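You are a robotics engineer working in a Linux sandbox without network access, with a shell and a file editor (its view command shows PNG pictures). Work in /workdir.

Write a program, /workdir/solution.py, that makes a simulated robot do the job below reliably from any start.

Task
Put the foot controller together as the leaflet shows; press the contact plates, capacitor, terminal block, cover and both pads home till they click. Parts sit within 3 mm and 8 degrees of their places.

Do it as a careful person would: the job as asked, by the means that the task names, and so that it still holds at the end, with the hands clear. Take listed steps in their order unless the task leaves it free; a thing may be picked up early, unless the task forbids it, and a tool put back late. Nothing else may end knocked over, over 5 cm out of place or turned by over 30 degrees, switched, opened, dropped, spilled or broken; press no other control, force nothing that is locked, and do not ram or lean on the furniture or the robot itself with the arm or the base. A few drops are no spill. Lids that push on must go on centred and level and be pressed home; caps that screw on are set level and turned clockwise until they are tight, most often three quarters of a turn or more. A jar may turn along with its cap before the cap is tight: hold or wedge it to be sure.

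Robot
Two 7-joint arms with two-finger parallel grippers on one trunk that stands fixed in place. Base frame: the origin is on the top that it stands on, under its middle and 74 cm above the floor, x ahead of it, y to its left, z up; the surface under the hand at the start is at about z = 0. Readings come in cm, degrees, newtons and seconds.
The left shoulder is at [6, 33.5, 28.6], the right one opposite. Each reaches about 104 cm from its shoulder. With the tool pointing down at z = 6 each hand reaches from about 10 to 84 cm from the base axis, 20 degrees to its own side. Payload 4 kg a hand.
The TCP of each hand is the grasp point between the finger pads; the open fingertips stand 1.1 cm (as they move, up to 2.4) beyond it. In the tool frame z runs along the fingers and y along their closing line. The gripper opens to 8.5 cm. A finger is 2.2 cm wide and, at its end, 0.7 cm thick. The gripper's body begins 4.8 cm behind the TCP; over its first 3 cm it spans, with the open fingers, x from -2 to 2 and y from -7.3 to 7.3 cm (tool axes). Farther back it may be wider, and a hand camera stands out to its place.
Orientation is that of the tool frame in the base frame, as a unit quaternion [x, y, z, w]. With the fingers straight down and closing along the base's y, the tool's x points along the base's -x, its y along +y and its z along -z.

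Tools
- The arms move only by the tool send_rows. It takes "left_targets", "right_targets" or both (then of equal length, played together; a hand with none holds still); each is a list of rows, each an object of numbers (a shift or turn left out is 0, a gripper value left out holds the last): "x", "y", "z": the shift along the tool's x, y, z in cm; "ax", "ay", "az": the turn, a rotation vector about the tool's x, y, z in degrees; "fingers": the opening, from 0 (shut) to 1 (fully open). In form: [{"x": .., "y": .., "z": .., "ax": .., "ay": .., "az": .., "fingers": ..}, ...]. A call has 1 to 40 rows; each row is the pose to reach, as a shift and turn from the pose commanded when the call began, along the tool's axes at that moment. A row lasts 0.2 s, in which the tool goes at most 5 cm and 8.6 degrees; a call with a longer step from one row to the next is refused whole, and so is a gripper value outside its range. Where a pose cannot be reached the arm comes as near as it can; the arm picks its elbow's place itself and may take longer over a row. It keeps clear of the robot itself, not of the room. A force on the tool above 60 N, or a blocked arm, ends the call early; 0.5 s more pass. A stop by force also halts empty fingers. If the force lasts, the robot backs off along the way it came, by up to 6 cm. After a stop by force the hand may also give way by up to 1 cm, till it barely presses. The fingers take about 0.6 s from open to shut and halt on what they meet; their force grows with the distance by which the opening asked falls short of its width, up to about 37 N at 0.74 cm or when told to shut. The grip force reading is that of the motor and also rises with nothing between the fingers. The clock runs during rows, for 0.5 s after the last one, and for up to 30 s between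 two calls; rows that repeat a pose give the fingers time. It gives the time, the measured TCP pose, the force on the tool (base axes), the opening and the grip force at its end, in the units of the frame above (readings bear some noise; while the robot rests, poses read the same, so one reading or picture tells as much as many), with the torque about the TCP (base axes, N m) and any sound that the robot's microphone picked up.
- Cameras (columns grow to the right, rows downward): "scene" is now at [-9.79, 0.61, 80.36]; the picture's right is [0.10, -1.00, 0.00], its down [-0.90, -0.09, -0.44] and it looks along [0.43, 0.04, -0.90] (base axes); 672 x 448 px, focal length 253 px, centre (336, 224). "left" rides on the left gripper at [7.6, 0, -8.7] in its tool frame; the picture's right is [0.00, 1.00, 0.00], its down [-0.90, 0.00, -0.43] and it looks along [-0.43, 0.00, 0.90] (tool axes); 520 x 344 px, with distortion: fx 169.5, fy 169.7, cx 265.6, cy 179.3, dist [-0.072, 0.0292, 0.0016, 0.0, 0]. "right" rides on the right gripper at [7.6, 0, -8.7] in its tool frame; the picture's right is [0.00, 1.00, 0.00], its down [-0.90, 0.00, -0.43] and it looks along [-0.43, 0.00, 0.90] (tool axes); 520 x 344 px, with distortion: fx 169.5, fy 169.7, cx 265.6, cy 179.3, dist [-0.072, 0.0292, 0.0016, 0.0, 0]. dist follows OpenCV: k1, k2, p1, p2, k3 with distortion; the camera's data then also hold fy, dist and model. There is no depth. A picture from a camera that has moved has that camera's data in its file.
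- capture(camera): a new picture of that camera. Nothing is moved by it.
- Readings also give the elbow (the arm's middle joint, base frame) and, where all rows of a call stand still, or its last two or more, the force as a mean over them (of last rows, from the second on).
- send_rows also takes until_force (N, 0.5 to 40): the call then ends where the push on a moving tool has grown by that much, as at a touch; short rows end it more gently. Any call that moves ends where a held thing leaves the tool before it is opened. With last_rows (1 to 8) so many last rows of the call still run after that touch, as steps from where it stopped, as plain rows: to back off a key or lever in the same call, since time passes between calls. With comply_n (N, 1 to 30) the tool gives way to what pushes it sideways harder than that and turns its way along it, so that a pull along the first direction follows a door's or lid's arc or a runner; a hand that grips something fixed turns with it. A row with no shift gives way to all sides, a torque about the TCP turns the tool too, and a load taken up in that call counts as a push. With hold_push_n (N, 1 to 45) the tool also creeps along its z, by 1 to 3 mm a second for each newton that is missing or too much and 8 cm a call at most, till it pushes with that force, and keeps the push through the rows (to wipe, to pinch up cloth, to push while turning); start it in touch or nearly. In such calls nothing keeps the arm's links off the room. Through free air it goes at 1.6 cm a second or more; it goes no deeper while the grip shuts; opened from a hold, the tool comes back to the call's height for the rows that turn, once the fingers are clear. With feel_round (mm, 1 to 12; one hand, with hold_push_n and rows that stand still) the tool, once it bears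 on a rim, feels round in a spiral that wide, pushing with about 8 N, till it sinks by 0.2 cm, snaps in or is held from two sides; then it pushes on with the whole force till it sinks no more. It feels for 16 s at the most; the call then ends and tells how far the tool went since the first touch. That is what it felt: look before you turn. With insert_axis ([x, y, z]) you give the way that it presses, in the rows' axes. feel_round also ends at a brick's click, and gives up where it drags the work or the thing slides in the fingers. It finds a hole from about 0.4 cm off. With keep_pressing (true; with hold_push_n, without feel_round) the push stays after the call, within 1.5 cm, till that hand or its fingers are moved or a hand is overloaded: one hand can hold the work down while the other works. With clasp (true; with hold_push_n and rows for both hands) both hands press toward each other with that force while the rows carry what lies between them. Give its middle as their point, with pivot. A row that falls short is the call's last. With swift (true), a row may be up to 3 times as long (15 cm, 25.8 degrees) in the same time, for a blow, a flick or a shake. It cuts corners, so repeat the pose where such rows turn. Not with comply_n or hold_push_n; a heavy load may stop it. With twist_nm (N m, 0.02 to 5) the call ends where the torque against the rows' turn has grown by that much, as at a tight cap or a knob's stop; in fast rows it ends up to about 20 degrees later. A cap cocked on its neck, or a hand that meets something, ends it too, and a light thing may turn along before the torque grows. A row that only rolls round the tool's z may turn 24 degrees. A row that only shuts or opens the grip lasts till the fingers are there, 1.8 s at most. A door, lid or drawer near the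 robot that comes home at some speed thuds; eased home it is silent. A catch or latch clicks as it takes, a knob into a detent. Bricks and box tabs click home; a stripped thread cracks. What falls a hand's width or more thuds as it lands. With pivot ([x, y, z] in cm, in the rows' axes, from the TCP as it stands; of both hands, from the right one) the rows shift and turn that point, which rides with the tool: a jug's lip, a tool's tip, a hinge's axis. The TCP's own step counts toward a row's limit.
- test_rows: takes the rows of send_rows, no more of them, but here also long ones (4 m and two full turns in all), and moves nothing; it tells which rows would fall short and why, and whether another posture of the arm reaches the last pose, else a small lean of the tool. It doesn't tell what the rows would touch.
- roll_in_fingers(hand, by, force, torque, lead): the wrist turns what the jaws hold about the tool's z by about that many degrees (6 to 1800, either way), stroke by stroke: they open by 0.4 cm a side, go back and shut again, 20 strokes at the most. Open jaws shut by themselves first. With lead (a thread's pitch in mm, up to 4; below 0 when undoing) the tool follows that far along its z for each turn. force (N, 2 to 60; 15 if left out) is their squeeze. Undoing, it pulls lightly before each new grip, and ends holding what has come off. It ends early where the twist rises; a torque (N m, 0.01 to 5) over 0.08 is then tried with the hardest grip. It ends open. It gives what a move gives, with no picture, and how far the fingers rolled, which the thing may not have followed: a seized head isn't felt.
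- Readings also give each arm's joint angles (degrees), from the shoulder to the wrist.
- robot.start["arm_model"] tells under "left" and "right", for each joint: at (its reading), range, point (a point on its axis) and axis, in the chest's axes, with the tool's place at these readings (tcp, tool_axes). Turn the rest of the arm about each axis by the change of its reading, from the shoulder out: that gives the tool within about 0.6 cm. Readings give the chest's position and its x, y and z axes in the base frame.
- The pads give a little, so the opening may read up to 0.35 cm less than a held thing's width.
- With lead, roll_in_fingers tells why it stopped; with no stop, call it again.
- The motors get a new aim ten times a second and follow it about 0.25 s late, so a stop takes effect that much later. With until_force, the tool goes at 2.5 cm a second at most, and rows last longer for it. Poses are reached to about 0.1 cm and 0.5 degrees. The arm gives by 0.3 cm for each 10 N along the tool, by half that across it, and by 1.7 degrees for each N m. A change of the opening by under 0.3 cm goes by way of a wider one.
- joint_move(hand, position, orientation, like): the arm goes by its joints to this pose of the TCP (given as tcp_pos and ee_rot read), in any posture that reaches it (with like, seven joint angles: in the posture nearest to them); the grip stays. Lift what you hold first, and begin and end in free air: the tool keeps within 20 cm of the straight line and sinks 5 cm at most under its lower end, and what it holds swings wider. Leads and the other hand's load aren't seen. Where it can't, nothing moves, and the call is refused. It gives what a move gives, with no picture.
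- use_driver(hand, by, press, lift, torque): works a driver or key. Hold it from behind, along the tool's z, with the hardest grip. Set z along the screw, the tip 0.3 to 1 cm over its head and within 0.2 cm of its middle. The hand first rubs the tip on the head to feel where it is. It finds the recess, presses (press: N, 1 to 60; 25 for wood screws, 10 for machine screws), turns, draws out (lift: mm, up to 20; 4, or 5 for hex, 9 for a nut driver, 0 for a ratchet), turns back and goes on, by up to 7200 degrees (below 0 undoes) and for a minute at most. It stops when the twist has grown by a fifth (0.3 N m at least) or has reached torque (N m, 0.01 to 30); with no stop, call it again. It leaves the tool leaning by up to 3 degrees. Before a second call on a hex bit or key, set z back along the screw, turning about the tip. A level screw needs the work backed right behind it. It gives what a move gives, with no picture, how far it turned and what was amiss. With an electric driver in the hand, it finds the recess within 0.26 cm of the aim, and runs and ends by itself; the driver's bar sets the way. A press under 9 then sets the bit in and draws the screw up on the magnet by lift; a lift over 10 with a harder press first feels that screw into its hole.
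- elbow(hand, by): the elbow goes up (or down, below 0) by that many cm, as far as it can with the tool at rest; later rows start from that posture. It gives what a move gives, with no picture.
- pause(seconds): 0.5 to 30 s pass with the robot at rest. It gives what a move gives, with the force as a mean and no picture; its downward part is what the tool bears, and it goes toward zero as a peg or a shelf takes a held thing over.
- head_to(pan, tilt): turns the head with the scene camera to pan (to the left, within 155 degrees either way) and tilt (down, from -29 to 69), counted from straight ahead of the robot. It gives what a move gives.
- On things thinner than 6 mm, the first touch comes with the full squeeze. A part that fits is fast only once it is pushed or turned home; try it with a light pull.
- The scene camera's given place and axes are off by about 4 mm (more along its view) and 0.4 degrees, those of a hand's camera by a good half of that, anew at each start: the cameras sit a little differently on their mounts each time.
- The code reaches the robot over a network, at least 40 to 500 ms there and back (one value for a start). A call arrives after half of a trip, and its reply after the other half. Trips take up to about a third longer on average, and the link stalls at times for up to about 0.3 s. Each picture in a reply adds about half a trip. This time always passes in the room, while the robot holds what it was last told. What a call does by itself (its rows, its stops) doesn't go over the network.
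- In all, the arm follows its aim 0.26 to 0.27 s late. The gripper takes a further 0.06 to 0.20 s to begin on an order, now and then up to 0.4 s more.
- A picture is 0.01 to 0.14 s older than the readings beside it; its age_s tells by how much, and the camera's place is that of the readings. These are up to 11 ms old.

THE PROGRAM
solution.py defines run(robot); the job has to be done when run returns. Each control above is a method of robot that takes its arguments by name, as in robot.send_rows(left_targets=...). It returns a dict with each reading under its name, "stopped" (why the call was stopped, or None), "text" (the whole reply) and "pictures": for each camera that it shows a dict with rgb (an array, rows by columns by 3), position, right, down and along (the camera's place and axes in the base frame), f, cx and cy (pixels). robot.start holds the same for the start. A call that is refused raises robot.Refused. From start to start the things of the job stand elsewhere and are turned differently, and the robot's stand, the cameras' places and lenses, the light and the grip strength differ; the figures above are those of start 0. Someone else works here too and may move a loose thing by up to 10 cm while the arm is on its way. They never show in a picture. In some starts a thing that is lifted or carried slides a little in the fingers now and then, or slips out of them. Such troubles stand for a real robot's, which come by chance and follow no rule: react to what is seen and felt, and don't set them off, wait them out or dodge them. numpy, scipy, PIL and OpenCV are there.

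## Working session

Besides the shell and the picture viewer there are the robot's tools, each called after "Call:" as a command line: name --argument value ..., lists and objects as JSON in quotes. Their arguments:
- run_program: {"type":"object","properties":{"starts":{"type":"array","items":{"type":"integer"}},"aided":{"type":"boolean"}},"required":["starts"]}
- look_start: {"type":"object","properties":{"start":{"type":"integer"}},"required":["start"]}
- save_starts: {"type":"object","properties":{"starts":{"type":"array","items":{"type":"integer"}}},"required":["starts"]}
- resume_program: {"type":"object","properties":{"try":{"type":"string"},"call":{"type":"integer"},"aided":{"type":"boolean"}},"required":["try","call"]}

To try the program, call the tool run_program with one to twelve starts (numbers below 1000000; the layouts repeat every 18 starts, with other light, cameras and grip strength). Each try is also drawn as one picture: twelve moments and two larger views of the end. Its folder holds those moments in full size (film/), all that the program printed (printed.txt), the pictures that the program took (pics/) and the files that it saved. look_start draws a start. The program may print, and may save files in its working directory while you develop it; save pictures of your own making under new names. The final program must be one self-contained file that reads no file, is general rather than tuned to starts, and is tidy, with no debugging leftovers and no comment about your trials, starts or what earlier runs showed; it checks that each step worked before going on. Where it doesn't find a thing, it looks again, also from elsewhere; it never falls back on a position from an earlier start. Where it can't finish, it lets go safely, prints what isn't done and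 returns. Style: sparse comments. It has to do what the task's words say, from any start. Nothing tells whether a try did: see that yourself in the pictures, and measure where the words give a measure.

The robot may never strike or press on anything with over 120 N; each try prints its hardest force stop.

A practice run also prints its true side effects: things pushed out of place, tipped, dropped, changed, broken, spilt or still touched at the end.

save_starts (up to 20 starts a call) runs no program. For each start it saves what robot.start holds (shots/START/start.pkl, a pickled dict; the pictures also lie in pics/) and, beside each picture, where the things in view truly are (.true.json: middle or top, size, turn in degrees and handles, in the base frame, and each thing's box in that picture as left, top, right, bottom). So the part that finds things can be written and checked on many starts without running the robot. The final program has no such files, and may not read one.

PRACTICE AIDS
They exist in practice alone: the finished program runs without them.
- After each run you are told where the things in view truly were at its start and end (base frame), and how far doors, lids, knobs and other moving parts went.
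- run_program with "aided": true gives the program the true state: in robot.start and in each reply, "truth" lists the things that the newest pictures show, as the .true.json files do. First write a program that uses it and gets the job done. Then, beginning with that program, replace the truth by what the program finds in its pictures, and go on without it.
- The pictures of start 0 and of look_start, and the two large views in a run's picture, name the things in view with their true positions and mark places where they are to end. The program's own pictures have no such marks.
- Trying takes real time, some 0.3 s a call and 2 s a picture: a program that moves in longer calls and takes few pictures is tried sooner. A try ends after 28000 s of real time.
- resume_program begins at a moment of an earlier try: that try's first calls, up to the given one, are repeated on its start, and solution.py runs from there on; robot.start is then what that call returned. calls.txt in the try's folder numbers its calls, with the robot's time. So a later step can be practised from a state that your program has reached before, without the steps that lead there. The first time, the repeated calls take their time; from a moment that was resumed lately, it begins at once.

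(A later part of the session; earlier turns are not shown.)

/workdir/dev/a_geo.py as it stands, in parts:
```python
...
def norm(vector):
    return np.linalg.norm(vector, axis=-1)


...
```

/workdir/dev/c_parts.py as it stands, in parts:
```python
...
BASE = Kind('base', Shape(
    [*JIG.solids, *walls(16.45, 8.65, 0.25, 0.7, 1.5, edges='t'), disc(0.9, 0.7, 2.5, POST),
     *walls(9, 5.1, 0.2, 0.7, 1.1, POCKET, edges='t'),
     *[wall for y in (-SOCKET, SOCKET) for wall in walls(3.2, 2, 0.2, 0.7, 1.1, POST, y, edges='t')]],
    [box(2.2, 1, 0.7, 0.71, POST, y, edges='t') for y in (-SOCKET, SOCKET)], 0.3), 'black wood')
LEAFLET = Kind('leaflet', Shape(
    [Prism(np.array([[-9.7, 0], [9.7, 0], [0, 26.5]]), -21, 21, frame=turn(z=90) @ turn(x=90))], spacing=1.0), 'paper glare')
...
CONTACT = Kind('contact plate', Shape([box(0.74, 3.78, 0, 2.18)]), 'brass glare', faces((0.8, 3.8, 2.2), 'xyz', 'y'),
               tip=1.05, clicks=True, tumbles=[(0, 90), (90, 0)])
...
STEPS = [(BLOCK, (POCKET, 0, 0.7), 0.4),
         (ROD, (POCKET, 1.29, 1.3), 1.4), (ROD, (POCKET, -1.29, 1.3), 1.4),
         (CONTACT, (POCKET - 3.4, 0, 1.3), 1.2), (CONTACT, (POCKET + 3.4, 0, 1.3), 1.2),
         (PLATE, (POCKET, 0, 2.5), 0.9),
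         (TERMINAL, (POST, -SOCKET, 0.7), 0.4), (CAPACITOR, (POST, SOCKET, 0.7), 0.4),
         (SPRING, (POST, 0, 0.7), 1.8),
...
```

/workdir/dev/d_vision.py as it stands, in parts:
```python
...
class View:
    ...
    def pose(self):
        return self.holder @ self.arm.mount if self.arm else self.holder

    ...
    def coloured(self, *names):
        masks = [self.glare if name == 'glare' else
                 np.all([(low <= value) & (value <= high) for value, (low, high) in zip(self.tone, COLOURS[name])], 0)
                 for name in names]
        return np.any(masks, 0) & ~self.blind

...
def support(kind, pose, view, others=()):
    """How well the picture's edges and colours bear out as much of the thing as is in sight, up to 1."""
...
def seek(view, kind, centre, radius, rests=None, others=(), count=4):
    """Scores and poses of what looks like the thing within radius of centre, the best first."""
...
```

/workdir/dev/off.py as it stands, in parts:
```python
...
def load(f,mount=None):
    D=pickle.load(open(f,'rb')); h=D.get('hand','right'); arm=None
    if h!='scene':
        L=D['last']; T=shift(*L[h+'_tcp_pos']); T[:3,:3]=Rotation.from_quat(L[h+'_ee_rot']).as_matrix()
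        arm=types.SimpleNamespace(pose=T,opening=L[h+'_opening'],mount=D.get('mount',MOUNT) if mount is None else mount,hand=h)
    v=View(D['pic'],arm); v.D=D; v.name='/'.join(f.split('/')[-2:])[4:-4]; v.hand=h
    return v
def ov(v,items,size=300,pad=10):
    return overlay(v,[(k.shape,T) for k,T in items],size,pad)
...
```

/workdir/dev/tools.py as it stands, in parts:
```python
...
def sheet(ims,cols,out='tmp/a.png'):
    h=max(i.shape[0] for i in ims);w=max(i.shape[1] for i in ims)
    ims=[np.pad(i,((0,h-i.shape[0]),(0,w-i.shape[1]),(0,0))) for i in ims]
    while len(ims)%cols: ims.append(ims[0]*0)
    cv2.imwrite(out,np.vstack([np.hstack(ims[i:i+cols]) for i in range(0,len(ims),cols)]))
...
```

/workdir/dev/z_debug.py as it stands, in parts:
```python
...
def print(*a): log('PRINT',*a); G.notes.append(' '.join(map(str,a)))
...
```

Call:
run_program --starts '[3,8,9,12,13,14]' --aided true

```text
start 3: the program ran to its end; ended at 657 s after 426 calls; force stops 0; side effects: none; picture: runs/017_start3/film.png
truly, at the start (base frame, cm): porcelain block middle [52.4, 60.4, 1.3], turned 37.0 degrees; carbon rod middle [75.6, 52.4, 1.4], turned -135.0 degrees; carbon rod middle [79.1, 48.9, 1.4], turned -135.0 degrees; porcelain plate middle [79.8, 37.3, 0.4], turned -71.0 degrees; return spring middle [33.9, 42.9, 1.1], turned -112.0 degrees; plunger middle [71.5, 39.7, 1.7], turned 143.0 degrees; contact plate middle [66.1, 51.7, 1.1], turned -53.0 degrees; contact plate middle [71.8, 45.3, 1.1], turned 34.0 degrees; capacitor middle [60.8, 53.2, 1.0], turned -59.0 degrees; terminal block middle [75.4, 31.7, 0.9], turned -91.0 degrees; controller cover middle [36.8, 27.5, 2.0], turned -44.0 degrees; toe pad middle [41.3, 45.3, 0.6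], turned 100.0 degrees; heel pad middle [53.4, 23.5, 0.6], turned -3.0 degrees; armature middle [36.6, 1.4, 6.7], turned -135.0 degrees; stud sleeve middle [31.5, -3.7, 4.5], turned -135.0 degrees; stud sleeve middle [27.4, -7.8, 4.5], turned -135.0 degrees
truly, at the end (base frame, cm): plunger middle [52.1, 35.9, 3.2], turned -88.0 degrees; capacitor middle [54.0, 33.9, 1.7], turned -135.0 degrees; controller cover middle [55.4, 39.3, 3.1], turned -135.0 degrees; toe pad middle [52.1, 35.9, 4.7], turned 130.0 degrees; heel pad middle [56.5, 40.4, 4.9], turned 45.0 degrees; motor leaflet middle [31.7, -31.0, 13.3], turned -135.0 degrees; field ring middle [25.7, 14.6, 2.6], turned -135.0 degrees; studded end bell middle [16.9, 6.4, 6.0], turned -135.0 degrees; stud sleeve middle [31.5, -3.7, 4.5], turned -135.0 degrees; armature middle [36.6, 1.4, 6.7], turned -135.0 degrees; stud sleeve middle [27.4, -7.8, 4.5], turned -135.0 degrees; bronze bush middle [24.0, 0.1, 0.9], turned -135.0 degrees; oil ring middle [28.4, 4.5, 0.4], turned -135.0 degrees; bronze bush middle [20.1, -3.8, 0.9], turned -135.0 degrees; oil ring middle [33.2, 9.3, 0.4], turned -135.0 degrees; thrust collar middle [19.4, -12.3, 0.4], turned -135.0 degrees
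done 13 cpu 86 | The porcelain block: it slipped out. | The terminal block: it is not where it was. | The foot controller is assembled.

start 8: the program ran to its end; ended at 600 s after 341 calls; force stops 0; side effects: none; picture: runs/017_start8/film.png
truly, at the start (base frame, cm): porcelain block middle [24.9, 31.4, 1.3], turned 35.0 degrees; carbon rod middle [31.4, 40.5, 1.4], turned -90.0 degrees; carbon rod middle [36.4, 40.5, 1.4], turned -90.0 degrees; porcelain plate middle [44.0, 44.7, 0.4], turned -90.0 degrees; return spring middle [11.3, 24.4, 1.1], turned 26.0 degrees; plunger middle [33.8, -13.0, 1.7], turned -108.0 degrees; contact plate middle [17.0, 10.6, 1.1], turned 97.0 degrees; contact plate middle [34.6, 32.6, 1.1], turned 20.0 degrees; capacitor middle [25.4, 39.1, 1.0], turned -101.0 degrees; terminal block middle [41.1, 0.6, 0.9], turned -143.0 degrees; controller cover middle [18.8, -4.5, 2.0], turned 103.0 degrees; toe pad middle [42.4, 6.4, 0.6], turned 34.0 degrees; heel pad middle [49.5, -13.5, 0.6], turned 124.0 degrees; folded blue t-shirt middle [23.6, 58.5, 3.1], turned -89.0 degrees; armature middle [39.9, -23.1, 6.7], turned -90.0 degrees; folded blue t-shirt middle [23.9, 58.9, 1.0], turned -91.0 degrees
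truly, at the end (base frame, cm): porcelain block middle [26.4, 20.2, 2.0], turned 90.0 degrees; porcelain plate middle [26.4, 20.2, 2.9], turned 91.0 degrees; return spring middle [26.5, 12.2, 1.8], turned 45.0 degrees; contact plate middle [26.4, 23.6, 2.4], turned 90.0 degrees; contact plate middle [26.4, 16.8, 2.4], turned 91.0 degrees; capacitor middle [29.3, 12.2, 1.7], turned -90.0 degrees; terminal block middle [23.5, 12.2, 1.6], turned 91.0 degrees; controller cover middle [26.4, 17.0, 3.1], turned -90.0 degrees; toe pad middle [26.5, 12.2, 4.7], turned 33.0 degrees; heel pad middle [26.4, 18.5, 4.9], turned -90.0 degrees; folded blue t-shirt middle [23.6, 58.5, 3.1], turned -89.0 degrees; top end bell middle [24.9, -65.0, 2.5], turned -90.0 degrees; folded blue t-shirt middle [23.9, 58.9, 1.0], turned -91.0 degrees; thrust collar middle [37.4, -45.0, 0.4], turned -90.0 degrees; red sock middle [27.1, 81.2, 0.7], its own corners (two of the hem, then the upper outer ends) [[13.8, 93.8, 1.5], [22.6, 74.3, 0.3], [44.6, 72.9, 0.8], [44.6, 80.4, 1.3]], the middle of its top edge [25.3, 83.4, 0.5], 100% lying open; bronze bush middle [31.9, -38.5, 0.9], turned -90.0 degrees
done 13 cpu 59 | The cover: it slipped out. | The foot controller is assembled.

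start 9: the program ran to its end; ended at 918 s after 457 calls; force stops 0; side effects: none; picture: runs/017_start9/film.png
truly, at the start (base frame, cm): porcelain block middle [15.4, 13.0, 1.3], turned -87.0 degrees; carbon rod middle [31.4, 35.5, 1.4], turned -90.0 degrees; carbon rod middle [36.4, 35.5, 1.4], turned -90.0 degrees; porcelain plate middle [36.3, 22.9, 0.4], turned 134.0 degrees; return spring middle [19.7, 37.5, 1.1], turned 104.0 degrees; plunger middle [35.9, 4.3, 1.7], turned -26.0 degrees; contact plate middle [16.3, 20.4, 1.1], turned -100.0 degrees; contact plate middle [23.9, 27.2, 1.1], turned 24.0 degrees; capacitor middle [45.3, -12.4, 1.0], turned 72.0 degrees; terminal block middle [18.1, 3.9, 0.9], turned -104.0 degrees; controller cover middle [18.4, -11.3, 2.0], turned 45.0 degrees; toe pad middle [39.0, 11.5, 0.6], turned -104.0 degrees; heel pad middle [40.0, -19.2, 0.6], turned -106.0 degrees; controller leaflet middle [59.6, 2.6, 13.3], turned -92.0 degrees; controller base middle [26.4, 12.0, 1.3], turned -90.0 degrees; armature middle [39.9, -28.1, 6.7], turned -90.0 degrees
truly, at the end (base frame, cm): porcelain block middle [26.3, 15.1, 2.0], turned -90.0 degrees; carbon rod middle [27.6, 15.2, 1.9], turned 90.0 degrees; porcelain plate middle [26.3, 15.2, 2.9], turned 90.0 degrees; return spring middle [23.5, 26.3, 0.8], turned 87.0 degrees; plunger middle [35.9, 4.3, 1.7], turned -26.0 degrees; contact plate middle [26.3, 11.7, 2.4], turned -89.0 degrees; contact plate middle [26.3, 18.6, 2.5], turned 90.0 degrees; capacitor middle [29.3, 7.2, 1.7], turned 90.0 degrees; terminal block middle [23.5, 7.1, 1.6], turned -88.0 degrees; controller cover middle [18.4, -11.3, 2.0], turned 45.0 degrees; toe pad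 middle [39.0, 11.5, 0.6], turned -104.0 degrees; heel pad middle [40.0, -19.2, 0.6], turned -106.0 degrees; folded blue t-shirt middle [23.6, 53.5, 3.1], turned -89.0 degrees; folded blue t-shirt middle [23.9, 53.9, 1.0], turned -91.0 degrees; top end bell middle [24.9, -70.0, 2.5], turned -90.0 degrees; red sock middle [27.1, 76.2, 0.7], its own corners (two of the hem, then the upper outer ends) [[13.8, 88.8, 1.5], [22.6, 69.3, 0.3], [44.6, 67.9, 0.8], [44.6, 75.4, 1.3]], the middle of its top edge [25.3, 78.4, 0.5], 100% lying open
done 8 cpu 224 | The porcelain block: it slipped out. | The spring: it slipped out. | The spring: no hand can take it. | The spring: no hand can take it. | The spring: the fingers missed it. | The spring: the fingers missed it. | The spring: no hand can take it. | The spring: no hand can take it. | The spring: no hand can take it. | The spring: no hand can take it. | The spring: no hand can take it. | The spring: no hand can take it. | The spring: the fingers missed it. | Stopped: the spring could not be fitted. Not fitted: spring, plunger, cover, heel pad, toe pad.

start 12: the program ran to its end; ended at 710 s after 487 calls; force stops 0; side effects: none; picture: runs/017_start12/film.png
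truly, at the start (base frame, cm): porcelain block middle [23.9, 33.6, 1.3], turned -48.0 degrees; carbon rod middle [31.4, 40.5, 1.4], turned -90.0 degrees; carbon rod middle [36.4, 40.5, 1.4], turned -90.0 degrees; porcelain plate middle [39.2, 23.7, 0.4], turned -173.0 degrees; return spring middle [15.3, 3.8, 1.1], turned -98.0 degrees; plunger middle [36.7, -6.7, 1.7], turned -80.0 degrees; contact plate middle [41.4, 32.3, 1.1], turned 120.0 degrees; contact plate middle [48.3, 16.4, 1.1], turned -117.0 degrees; capacitor middle [9.7, 21.6, 1.0], turned 111.0 degrees; terminal block middle [25.6, 2.6, 0.9], turned -16.0 degrees; controller cover middle [16.9, -7.8, 2.0], turned 13.0 degrees; toe pad middle [41.5, 7.3, 0.6], turned -59.0 degrees; heel pad middle [44.7, -13.9, 0.6], turned -17.0 degrees; folded blue t-shirt middle [23.6, 58.5, 3.1], turned -89.0 degrees; folded blue t-shirt middle [23.9, 58.9, 1.0], turned -91.0 degrees; armature middle [39.9, -23.1, 6.7], turned -90.0 degrees
truly, at the end (base frame, cm): porcelain block middle [26.3, 20.1, 2.0], turned 90.0 degrees; porcelain plate middle [26.4, 20.0, 2.9], turned -90.0 degrees; return spring middle [26.3, 12.2, 1.8], turned 147.0 degrees; plunger middle [26.2, 12.2, 3.2], turned -68.0 degrees; contact plate middle [26.3, 16.7, 2.4], turned 91.0 degrees; capacitor middle [29.3, 12.2, 1.7], turned -90.0 degrees; terminal block middle [23.5, 12.1, 1.6], turned -90.0 degrees; controller cover middle [26.3, 17.0, 3.1], turned -90.0 degrees; toe pad middle [26.2, 12.2, 4.7], turned -129.0 degrees; heel pad middle [26.3, 18.5, 4.9], turned 90.0 degrees; folded blue t-shirt middle [23.6, 58.5, 3.1], turned -89.0 degrees; top end bell middle [24.9, -65.0, 2.5], turned -90.0 degrees; folded blue t-shirt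 middle [23.9, 58.9, 1.0], turned -91.0 degrees; thrust collar middle [37.4, -45.0, 0.4], turned -90.0 degrees; red sock middle [27.1, 81.2, 0.7], its own corners (two of the hem, then the upper outer ends) [[13.7, 93.8, 1.5], [22.5, 74.3, 0.3], [44.6, 72.9, 0.8], [44.5, 80.4, 1.3]], the middle of its top edge [25.3, 83.5, 0.5], 100% lying open; bronze bush middle [31.9, -38.5, 0.9], turned -90.0 degrees
done 13 cpu 81 | The contact plate: it is not where it was. | Survey: no hand can look there. | The foot controller is assembled.

start 13: the program ran to its end; ended at 570 s after 298 calls; force stops 0; side effects: none; picture: runs/017_start13/film.png
truly, at the start (base frame, cm): porcelain block middle [38.7, 22.8, 1.3], turned -163.0 degrees; carbon rod middle [31.4, 35.5, 1.4], turned -90.0 degrees; carbon rod middle [36.4, 35.5, 1.4], turned -90.0 degrees; porcelain plate middle [4.7, 15.6, 0.4], turned 128.0 degrees; return spring middle [47.2, 26.7, 1.1], turned 56.0 degrees; plunger middle [15.5, 0.1, 1.7], turned 44.0 degrees; contact plate middle [42.3, 30.4, 1.1], turned -74.0 degrees; contact plate middle [39.8, 15.7, 1.1], turned 94.0 degrees; capacitor middle [18.2, 19.2, 1.0], turned -134.0 degrees; terminal block middle [46.6, 34.4, 0.9], turned -166.0 degrees; controller cover middle [27.6, -12.0, 2.0], turned 112.0 degrees; toe pad middle [48.4, -9.3, 0.6], turned 153.0 degrees; heel pad middle [42.2, 2.6, 0.6], turned 11.0 degrees; controller base middle [26.4, 12.0, 1.3], turned -90.0 degrees; controller leaflet middle [60.1, 16.1, 13.3], turned -90.0 degrees; folded blue t-shirt middle [23.6, 53.5, 3.1], turned -89.0 degrees
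truly, at the end (base frame, cm): porcelain block middle [26.4, 15.3, 2.0], turned -90.0 degrees; carbon rod middle [25.1, 15.3, 1.9], turned -90.0 degrees; carbon rod middle [27.8, 15.3, 1.9], turned -90.0 degrees; porcelain plate middle [4.7, 15.6, 0.4], turned 128.0 degrees; return spring middle [47.2, 26.7, 1.1], turned 56.0 degrees; plunger middle [15.5, 0.1, 1.7], turned 44.0 degrees; contact plate middle [42.3, 30.4, 1.1], turned -74.0 degrees; contact plate middle [26.4, 18.7, 2.4], turned 90.0 degrees; capacitor middle [18.2, 19.2, 1.0], turned -134.0 degrees; terminal block middle [46.6, 34.4, 0.9], turned -166.0 degrees; controller cover middle [27.6, -12.0, 2.0], turned 112.0 degrees; toe pad middle [48.4, -9.3, 0.6], turned 153.0 degrees; heel pad middle [42.2, 2.6, 0.6], turned 11.0 degrees; folded blue t-shirt middle [23.6, 53.5, 3.1], turned -89.0 degrees; folded blue t-shirt middle [23.9, 53.9, 1.0], turned -91.0 degrees; top end bell middle [24.9, -70.0, 2.5], turned -90.0 degrees
done 4 cpu 70 | The contact plate: it is nowhere to be seen. | Stopped: the contact plate could not be fitted. Not fitted: contact plate, porcelain plate, terminal block, capacitor, spring, plunger, cover, heel pad, toe pad.

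start 14: the program ran to its end; ended at 463 s after 301 calls; force stops 0; side effects: none; picture: runs/017_start14/film.png
truly, at the start (base frame, cm): porcelain block middle [8.8, 9.4, 1.3], turned 64.0 degrees; carbon rod middle [26.4, 35.5, 1.4], turned -90.0 degrees; carbon rod middle [31.4, 35.5, 1.4], turned -90.0 degrees; porcelain plate middle [9.0, 22.1, 0.4], turned -28.0 degrees; return spring middle [15.4, 23.2, 1.1], turned -34.0 degrees; plunger middle [39.4, 23.9, 1.7], turned 19.0 degrees; contact plate middle [37.0, 2.7, 1.1], turned 108.0 degrees; contact plate middle [34.4, 29.0, 1.1], turned -170.0 degrees; capacitor middle [26.3, 26.3, 1.0], turned 97.0 degrees; terminal block middle [39.5, -6.8, 0.9], turned -102.0 degrees; controller cover middle [20.6, -9.6, 2.0], turned -141.0 degrees; toe pad middle [35.0, -16.0, 0.6], turned 148.0 degrees; heel pad middle [38.6, 11.6, 0.6], turned 155.0 degrees; controller leaflet middle [54.6, 9.4, 13.3], turned -93.0 degrees; controller base middle [21.4, 12.0, 1.3], turned -90.0 degrees; armature middle [34.9, -28.1, 6.7], turned -90.0 degrees
truly, at the end (base frame, cm): carbon rod middle [20.0, 15.4, 1.9], turned -89.0 degrees; carbon rod middle [22.7, 15.2, 1.9], turned 90.0 degrees; plunger middle [21.5, 7.1, 3.2], turned 176.0 degrees; contact plate middle [21.4, 11.8, 2.4], turned 90.0 degrees; contact plate middle [21.3, 18.6, 2.4], turned 90.0 degrees; capacitor middle [24.3, 7.2, 1.7], turned 90.0 degrees; terminal block middle [18.5, 7.1, 1.6], turned -90.0 degrees; controller cover middle [21.4, 12.0, 3.1], turned -90.0 degrees; toe pad middle [21.5, 7.1, 4.7], turned -164.0 degrees; heel pad middle [21.4, 13.5, 4.9], turned -90.0 degrees; folded blue t-shirt middle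 [18.6, 53.5, 3.1], turned -89.0 degrees; folded blue t-shirt middle [18.9, 53.9, 1.0], turned -91.0 degrees; top end bell middle [19.9, -70.0, 2.5], turned -90.0 degrees; thrust collar middle [32.4, -50.0, 0.4], turned -90.0 degrees; bronze bush middle [26.9, -43.5, 0.9], turned -90.0 degrees; red sock middle [22.1, 76.2, 0.7], its own corners (two of the hem, then the upper outer ends) [[8.7, 88.8, 1.5], [17.5, 69.3, 0.3], [39.6, 67.9, 0.8], [39.5, 75.4, 1.3]], the middle of its top edge [20.3, 78.4, 0.5], 100% lying open
done 13 cpu 41 | The foot controller is assembled.
```

```bash
cd /workdir; grep -n -A60 "close_look spring" runs/017_start9/log.txt | cut -c1-210 | head -70; echo; tail -32 runs/017_start13/log.txt | cut -c1-200
```

```text
70:[248 414s] close_look spring True v46 b[-25.49  -6.7    1.08] lean 0 ERR [ 0.   -0.01 -0.02] yaw 0.0 ttilt 0
71-[249 414s] choose right cost 2.0 w 1.6 o 2.8 fit True lean 8>8 up 1
72-[253 420s] probe False [ 0.03 -0.01 -0.05]
73-[254 422s] pick 
74-[255 425s]   STOP stopped in row 15 (right hand): the held thing left the tool; the commanded pose is now the measured one ['carry']
75-[255 425s] carry TROUBLE it slipped out
76-[255 425s] PRINT The spring: it slipped out.
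77-[258 429s] let_go b[-3.4  -1.8   1.09] lean 
78-[270 444s] study spring True 0.52 v50 b[-1.25  0.85  3.  ] lean 61 ERR [  3.77 -13.05   2.2 ] yaw 0.0 ttilt 90
79-[270 444s] choose TROUBLE no hand can take it
80-[270 444s] PRINT The spring: no hand can take it.
81-[273 464s] let_go b[-1.25  0.85  3.  ] lean 
82-[286 485s] study spring True 0.51 v53 b[-1.19  0.83  3.28] lean 64 ERR [  3.75 -13.11   2.48] yaw 0.0 ttilt 90
83-[286 485s] choose TROUBLE no hand can take it
84-[286 485s] PRINT The spring: no hand can take it.
85-[289 504s] let_go b[-1.19  0.83  3.28] lean 
86-[302 525s] study spring True 0.52 v56 b[-5.3  -1.15  3.31] lean 111 ERR [ 1.77 -9.    2.51] yaw 0.0 ttilt 90
87-[303 525s] choose right cost 61.9 w 1.6 o 2.8 fit False lean 60>13 up -1
88-[307 547s] probe False [ 0.05  0.11 -0.08]
89-[308 549s]   HEARD pop ['pick']
90-[308 549s] pick TROUBLE the fingers missed it
91-[308 549s] PRINT The spring: the fingers missed it.
92-[311 553s] let_go b[-5.3  -1.15  3.31] lean 
93-[324 576s] study spring True 0.53 v60 b[-5.06  1.19  3.05] lean 68 ERR [ 4.1  -9.24  2.25] yaw 0.0 ttilt 90
94-[327 601s] choose left cost 22.1 w 1.6 o 2.8 fit False lean 41>33 up 1
95-[331 610s] probe False [-0.02 -0.12  0.07]
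96-[332 612s] pick TROUBLE the fingers missed it
97-[332 612s] PRINT The spring: the fingers missed it.
98-[335 616s] let_go b[-5.06  1.19  3.05] lean 
99-[350 645s] study spring True 0.54 v64 b[-5.16 -1.06  3.27] lean 115 ERR [ 1.85 -9.14  2.47] yaw 0.0 ttilt 90
100-[350 645s] choose TROUBLE no hand can take it
101-[350 645s] PRINT The spring: no hand can take it.
102-[353 663s] let_go b[-5.16 -1.06  3.27] lean 
103-[366 684s] study spring True 0.53 v67 b[-5.22  0.89  3.18] lean 62 ERR [ 3.8  -9.08  2.38] yaw 0.0 ttilt 90
104-[366 684s] choose TROUBLE no hand can take it
105-[366 684s] PRINT The spring: no hand can take it.
106-[369 702s] let_go b[-5.22  0.89  3.18] lean 
107-[382 723s] study spring True 0.53 v70 b[-5.16 -1.11  3.21] lean 115 ERR [ 1.81 -9.14  2.41] yaw 0.0 ttilt 90
108-[382 723s] choose TROUBLE no hand can take it
109-[382 723s] PRINT The spring: no hand can take it.
110-[385 740s] let_go b[-5.16 -1.11  3.21] lean 
111-[398 762s] study spring True 0.51 v73 b[-5.21  0.9   3.15] lean 63 ERR [ 3.82 -9.09  2.35] yaw 0.0 ttilt 90
112-[398 762s] choose TROUBLE no hand can take it
113-[398 762s] PRINT The spring: no hand can take it.
114-[401 779s] let_go b[-5.21  0.9   3.15] lean 
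115-[414 800s] study spring True 0.50 v76 b[-1.09  1.    3.02] lean 82 ERR [  3.92 -13.21   2.22] yaw 0.0 ttilt 90
116-[414 800s] choose TROUBLE no hand can take it
117-[414 800s] PRINT The spring: no hand can take it.
118-[417 819s] let_go b[-1.09  1.    3.02] lean 
119-[430 840s] study spring True 0.51 v79 b[-1.12  1.01  3.15] lean 86 ERR [  3.93 -13.18   2.35] yaw 0.0 ttilt 90
120-[430 840s] choose TROUBLE no hand can take it
121-[430 840s] PRINT The spring: no hand can take it.
122-[433 857s] let_go b[-1.12  1.01  3.15] lean 
123-[446 878s] study spring True 0.52 v82 b[-1.12  1.13  3.08] lean 98 ERR [  4.05 -13.18   2.28] yaw 0.0 ttilt 90
124-[447 878s] choose right cost 33.0 w 2.2 o 3.4 fit False lean 8>0 up 0
125-[451 903s] probe False [ 0.04  0.08 -0.  ]
126-[452 904s] pick TROUBLE the fingers missed it
127-[452 904s] PRINT The spring: the fingers missed it.
128-[455 909s] let_go b[-1.12  1.13  3.08] lean 
129-[455 909s] PRINT Stopped: the spring could not be fitted. Not fitted: spring, plunger, cover, heel pad, toe pad.

[108 188s] probe False [ 0.15 -0.1   0.01]
[109 190s] pick 
[110 194s] carry  open 5.58 F 43.9
[111 196s] probe True [-0.02  0.08  1.34]
[125 212s] close_look carbon rod True v26 b[-23.53   5.     1.4 ] lean 0 ERR [-0.01  0.04 -0.  ] yaw 0.1 ttilt 9
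[126 212s] choose left cost 2.9 w 5.6 o 6.8 fit True lean 8>8 up 1
[130 220s] probe False [0.   0.04 0.04]
[131 222s] pick 
[132 226s] carry  open 5.6 F 43.2
[133 229s] probe True [-0.13 -0.1   1.29]
[140 235s]   TEST left hand would fall short: row 5, 6, 7, 8, 9, 10, 11 (row 5: joint 1 at its end (1 is at the shoulder); short by 0.6 cm and 3.0 degrees; another posture of the arm reaches the last 
[150 258s] close_look contact plate True v30 b[-3.68 13.29  1.09] lean 0 ERR [-0.11 -0.01 -0.01] yaw 0.5 ttilt 0
[151 258s] choose right cost 0.1 w 3.8 o 5.0 fit True lean 0>0 up 1
[155 265s] probe False [0.04 0.1  0.08]
[156 267s] pick 
[157 271s] carry  open 3.81 F 43.9
[158 274s]   HEARD snap ['probe']
[158 274s] probe True [-0.05  0.    1.02]
[166 294s] close_look contact plate False v32 b[-18.33  15.9    1.09] lean 0 ERR [-0.01 -0.05 -0.01] yaw -0.3 ttilt 0
[180 313s]   TEST left hand would fall short: row 7, 8, 9 (row 7: joint 1 at its end (1 is at the shoulder); short by 1.8 cm and 1.0 degrees; another posture of the arm reaches the last pose)
[192 332s] take_stock []
[196 348s] close_look contact plate False v39 b[-18.27  15.8    1.09] lean 0 ERR [-0.1  -0.12 -0.01] yaw -2.3 ttilt 0
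[202 368s] close_look contact plate False v40 b[-28.52  -1.18   1.09] lean 0 ERR [-17.09  10.13  -0.01] yaw -14.3 ttilt 0
[216 400s] close_look contact plate False v43 b[-18.46  15.88   1.09] lean 0 ERR [-0.03  0.07 -0.01] yaw 0.3 ttilt 0
[264 467s] take_stock []
[268 494s] close_look contact plate False v56 b[-18.27  15.91   1.09] lean 0 ERR [ 0.   -0.11 -0.01] yaw 1.2 ttilt 0
[276 512s] close_look contact plate False v58 b[-18.45  15.87   1.09] lean 0 ERR [-0.04  0.06 -0.01] yaw 1.5 ttilt 0
[289 546s] close_look contact plate False v61 b[31.94 12.37  1.09] lean 0 ERR [ 12.37 -38.63  -1.31] yaw -0.1 ttilt 0
[293 554s] close_look contact plate False v62 b[-28.7    2.21   1.09] lean 0 ERR [-13.7   10.31  -0.01] yaw -16.4 ttilt 0
[293 554s] PRINT The contact plate: it is nowhere to be seen.
[296 559s] let_go none
[296 559s] PRINT Stopped: the contact plate could not be fitted. Not fitted: contact plate, porcelain plate, terminal block, capacitor, spring, plunger, cover, heel pad, toe pad.
```

```bash
cd /workdir && cat dev/tools.py | head -90; cat tmp/t9.py
```

```text
import pickle,glob,sys
np.set_printoptions(precision=3, suppress=True, linewidth=200)
class V0:
    def __init__(s,f):
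        D=pickle.load(open(f,'rb')); P=D['pic']; s.D=D; s.name=f.split('/')[-1]; s.hand=D.get('hand','right')
        s.rgb=P['rgb'].astype(np.float32); G=shift(*P['position']); G[:3,:3]=Rotation.from_matrix(np.array([P['right'],P['down'],P['along']]).T).as_matrix()
        s.tool=G@inv(MOUNT); s.pose=G; s.f=np.array([P['f'],P.get('fy',P['f'])]); s.c=np.array([P['cx'],P['cy']])-.5; s.dist=P.get('dist',np.zeros(5))
    def project(s,pts):
        q=apply(inv(s.pose),pts); z=np.maximum(q[...,2],.1); x,y=q[...,0]/z,q[...,1]/z; r=x*x+y*y; k1,k2,p1,p2,k3=s.dist
        g=1+r*(k1+r*(k2+r*k3))
        return np.stack([x*g+2*p1*x*y+p2*(r+2*x*x),y*g+p1*(r+2*y*y)+2*p2*x*y],-1)*s.f+s.c
def samp(im,uv,interp=cv2.INTER_LINEAR):
    uv=uv.astype(np.float32); sh=uv.shape[:-1]; uv=uv.reshape(sh[0],-1,2)
    return cv2.remap(im,uv,None,interp,borderMode=cv2.BORDER_REPLICATE).reshape(sh+im.shape[2:])
def ortho(v,T,xr,yr,z,res=.025):
    X,Y=np.meshgrid(np.arange(xr[0],xr[1],res),np.arange(yr[1],yr[0],-res))
    im=samp(v.rgb,v.project(apply(T,np.stack([X,Y,X*0+z],-1))),cv2.INTER_CUBIC)[...,::-1]
    im=np.ascontiguousarray((255*(im.clip(0,255)/255)**.6).astype(np.uint8))
    for x in range(int(np.ceil(xr[0])),int(xr[1])+1):
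        for y in range(int(np.ceil(yr[0])),int(yr[1])+1):
            cv2.circle(im,(round((x-xr[0])/res),round((yr[1]-y)/res)),2 if x%5==0 and y%5==0 else 1,(0,0,255),-1)
    return im
def overlay(v,items,size=600,pad=8,gamma=.7):
    uvs=[]
    for sh,T in items:
        p,t,o=sh.edges_from(apply(inv(T),v.pose[:3,3])); uvs.append((v.project(apply(T,p)),o))
    a=np.vstack([u for u,o in uvs]).clip(0,v.rgb.shape[1::-1]); c=(a.min(0)+a.max(0))/2; h=(a.max(0)-a.min(0)).max()/2+pad
    g=np.linspace(h,-h,size); im=samp(v.rgb,np.stack(np.meshgrid(g+c[0],g+c[1]),-1),cv2.INTER_CUBIC)[...,::-1]
    im=np.ascontiguousarray((255*(im.clip(0,255)/255)**gamma).astype(np.uint8))
    for u,o in uvs:
        for q,k in zip((h-(u-c))/(2*h)*(size-1),o): cv2.circle(im,(round(q[0]*4),round(q[1]*4)),4,(0,0,255) if k else (255,0,255),-1,cv2.LINE_AA,2)
    cv2.putText(im,getattr(v,'name',''),(5,15),0,0.5,(0,255,255),1)
    return im
def sheet(ims,cols,out='tmp/a.png'):
    h=max(i.shape[0] for i in ims);w=max(i.shape[1] for i in ims)
    ims=[np.pad(i,((0,h-i.shape[0]),(0,w-i.shape[1]),(0,0))) for i in ims]
    while len(ims)%cols: ims.append(ims[0]*0)
    cv2.imwrite(out,np.vstack([np.hstack(ims[i:i+cols]) for i in range(0,len(ims),cols)]))
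from scipy.optimize import least_squares
def match0(v,pts,tan,reach):
    uv=v.project(pts); t=v.project(pts+.05*tan)-uv; t/=norm(t)[:,None]+1e-9; n=t[:,::-1]*[-1,1]
    s=np.arange(-reach-1,reach+1.01,.5)
    prof=sum(samp(v.rgb,uv[:,None]+n[:,None]*s[:,None]+t[:,None]*k,cv2.INTER_CUBIC) for k in(-1,0,1))/3
    g=norm((prof[:,2:]-prof[:,:-2])); s=s[1:-1]
    pk=(g[:,1:-1]>=g[:,:-2])&(g[:,1:-1]>g[:,2:]); sc=np.where(pk,g[:,1:-1]*np.exp(-.5*(s[1:-1]/(.6*reach))**2),0); k=sc.argmax(1)+1; i=np.arange(len(uv))
    a,b,c=g[i,k-1],g[i,k],g[i,k+1]; off=s[k]+.25*(a-c)/np.minimum(a-2*b+c,-1e-6)
    ok=(sc.max(1)>6)&(uv[:,0]>5)&(uv[:,0]<515)&(uv[:,1]>5)&(uv[:,1]<200)&(apply(inv(v.pose),pts)[:,2]>1)
    return uv+n*off[:,None],n,ok
def fitdims(build,P,free,views,mounts,fit_mount=False,reaches=(4,3,2,2,1.5,1.5)):
    # build(P)-> solids, marks, pose
    def allpts(P,idx=None):
        so,ma,T=build(P); E=[e for p in [*so,*ma] for e in p.edges]
        if idx is None:
            idx=np.array([(i,(k+.5)/c) for i,e in enumerate(E) for c in [int(norm(e[1]-e[0])/.2+.7)] for k in range(c)])
        A=np.array([e[0] for e in E])[idx[:,0].astype(int)];B=np.array([e[1] for e in E])[idx[:,0].astype(int)]
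        return apply(T,A+(B-A)*idx[:,1:]),idx
    P=dict(P); h=views[0].hand
    for reach in reaches:
        so,ma,T=build(P); sh=Shape(so,ma); W,idx=allpts(P); M=[]
        key={tuple(p):i for i,p in enumerate(sh.points)}
        for v in views:
            v.pose=v.tool@mounts[v.hand]
            p,t,o=sh.edges_from(apply(inv(T),v.pose[:3,3])); ii=np.array([key[tuple(q)] for q in p])
            u,n,ok=match0(v,apply(T,p),t@T[:3,:3].T,reach); M.append((ii[ok],u[ok],n[ok]))
        def res(x):
            Q=dict(P); Q.update({k:P[k]+d for k,d in zip(free,x)}); W,_=allpts(Q,idx); r=[]
            for v,(ii,u,n) in zip(views,M):
                if fit_mount: v.pose=v.tool@mounts[h]@shift(*x[-6:-3])@turn(*x[-3:])
                r.append(np.sum((v.project(W[ii])-u)*n,1))
            return np.r_[np.concatenate(r),x*.5]
        o=least_squares(res,np.zeros(len(free)+6*fit_mount),loss='cauchy',f_scale=.4,max_nfev=8,diff_step=None)
        P.update({k:P[k]+d for k,d in zip(free,o.x)})
        if fit_mount: mounts[h]=mounts[h]@shift(*o.x[-6:-3])@turn(*o.x[-3:])
    print({k:round(float(P[k]),3) for k in free},'med',np.median(np.abs(o.fun)).round(3),len(o.fun))
    for v in views: v.pose=v.tool@mounts[v.hand]
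    so,ma,T=build(P); return P,Shape(so,ma),T
def tpose(t):
    return flat(t['centre'][0],t['centre'][1],t['yaw'],t['centre'][2]-.6 if t['name']=='carbon rod' else t['foot_top_z'][0])
def hullmask(v,sh,T):
    m=np.zeros(v.rgb.shape[:2],np.uint8)
    for s in sh.solids: cv2.fillConvexPoly(m,cv2.convexHull(np.round(v.project(apply(T,s.corners)).clip(-2000,2000)*8).astype(np.int32)),1,8,3)
    return m
exec(open('dev/off.py').read())
ims=[]
for a in sys.argv[1:]:
    s,n=a.split(':'); n=int(n)
    for m in (n-2,n-1,n):
        f=glob.glob(f'runs/{s}/v{m:03d}_*')[0]; v=load(f); D=v.D; k=STEPS[D['index']][0]
        ts=[t for t in D['truth'] if t['name']==TN[k.name]]; c=min([t['centre'] for t in ts]+[D['poses'][D['index']][:3,3]]*(not ts),key=lambda c:norm(c-D['poses'][D['index']][:3,3]))
        c=v.project(np.array(c,float)); h=28
        g=np.linspace(h,-h,210); im=samp(v.rgb,np.stack(np.meshgrid(g+c[0],g+c[1]),-1),cv2.INTER_CUBIC)[...,::-1]
        ims.append((255*(im.clip(0,255)/255)**.7).astype(np.uint8))
sheet(ims,6)
```

```bash
cd /workdir && cat > tmp/t18.py <<'EOF'
exec(open('dev/off.py').read())
ims=[]
for n in (32,39,43,56,58):
    v=load(glob.glob(f'runs/017_start13/v{n:03d}_*')[0]); D=v.D
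    t=min([t for t in D['truth'] if t['name']=='contact plate'],key=lambda t:norm(np.array(t['centre'])-[42.3,30.4,1]))
    others=[(BASE.shape,D['base'])]+[(STEPS[i][0].shape,p) for i,p in enumerate(D['poses']) if p is not None and i!=D['index']]+[(LEAFLET.shape,D['leaflet'])]
    f=seek(v,CONTACT,np.array(t['centre']),13,CONTACT.stands,others); f0=seek(v,CONTACT,np.array(t['centre']),13,CONTACT.stands)
    print(n,[round(x[0],2) for x in f],[round(x[0],2) for x in f0], support(CONTACT,f[0][1],v))
    ims.append(ov(v,[(CONTACT,f[0][1])],260,15))
    v.rgb=np.dstack([v.coloured('brass')*255.,v.mat*255.,v.glare*255.]).astype(np.float32); ims.append(ov(v,[(CONTACT,f[0][1])],260,15))
sheet(ims[::2]+ims[1::2],5)
EOF
python3 tmp/t18.py; python3 - <<'EOF'
exec(open('dev/off.py').read())
sheet([load(glob.glob(f'runs/017_start9/v{n:03d}_*')[0]).rgb[::-1,::-1,::-1].clip(0,255).astype(np.uint8)[90:] for n in (48,49,50)],2,'tmp/b.png')
EOF
```

```text
32 [0.19, 0.19, 0.15] [0.97, 0.97, 0.37, 0.19] 0.17865680637829823
39 [0.37, 0.16, 0.13, 0.12] [0.96, 0.96, 0.51, 0.33] 0.3801383799889791
43 [0.18, 0.15, 0.14] [1.01, 0.45, 0.35, 0.18] 0.1703291519977546
56 [0.17, 0.16, 0.14] [0.99, 0.49, 0.33, 0.27] 0.16737880579145067
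58 [0.38, 0.18, 0.17, 0.15] [1.01, 0.37, 0.18, 0.16] 0.38052283093497935
```

View /workdir/tmp/a.png

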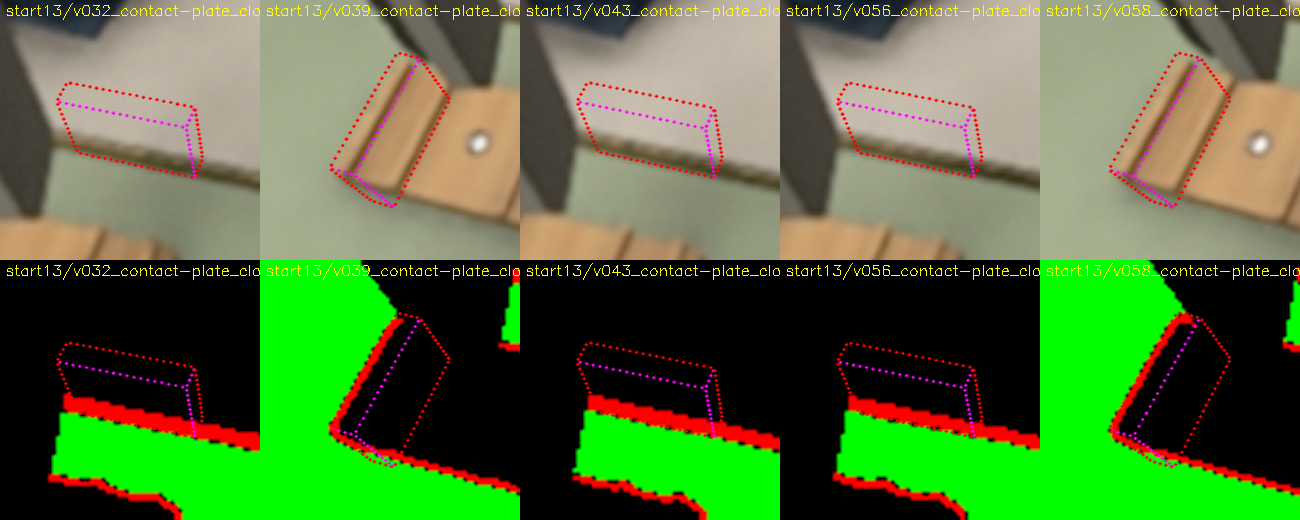

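View /workdir/tmp/b.png

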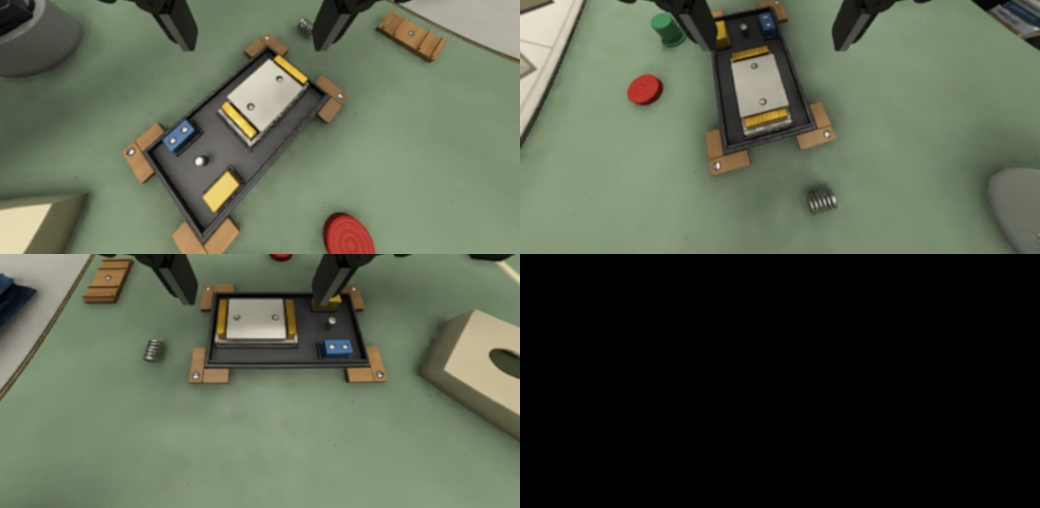

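```bash
cd /workdir && python3 - <<'EOF'
exec(open('dev/off.py').read())
v=load(glob.glob(f'runs/017_start13/v032_*')[0]); D=v.D
for s,p in zip(STEPS,D['poses']): print(s[0].name,p[:3,3])
print(D['leaflet'][:3,3],v.pose[:3,3])
for t in D['truth']: print(t['name'],t['centre'])
cv2.imwrite('tmp/a.png',v.rgb[::-1,::-1,::-1].clip(0,255).astype(np.uint8))
EOF
```

```text
porcelain block [26.391 15.206  0.7  ]
carbon rod [27.688 15.211  1.3  ]
carbon rod [25.108 15.21   1.3  ]
contact plate [26.397 18.611  1.3  ]
contact plate [42.294 30.346 -0.   ]
porcelain plate [ 4.681 15.582 -0.   ]
terminal block [46.571 34.475 -0.   ]
capacitor [18.151 19.226 -0.   ]
spring [47.331 26.57  -0.   ]
plunger [15.534  0.088 -0.   ]
cover [ 27.534 -12.057  -0.   ]
heel pad [42.182  2.587 -0.   ]
toe pad [48.404 -9.266 -0.   ]
[60.341 16.026 -0.   ] [42.432 29.572 15.561]
porcelain block [26.4, 15.3, 2.0]
carbon rod [25.1, 15.3, 1.9]
carbon rod [27.8, 15.3, 1.9]
porcelain plate [4.7, 15.6, 0.4]
return spring [47.2, 26.7, 1.1]
plunger [15.5, 0.1, 1.7]
contact plate [42.3, 30.4, 1.1]
contact plate [26.4, 18.7, 2.4]
capacitor [18.2, 19.2, 1.0]
terminal block [46.6, 34.4, 0.9]
controller cover [27.6, -12.0, 2.0]
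toe pad [48.4, -9.3, 0.6]
heel pad [42.2, 2.6, 0.6]
folded blue t-shirt [23.6, 53.5, 3.1]
folded blue t-shirt [23.9, 53.9, 1.0]
controller leaflet [60.1, 16.1, 13.3]
```

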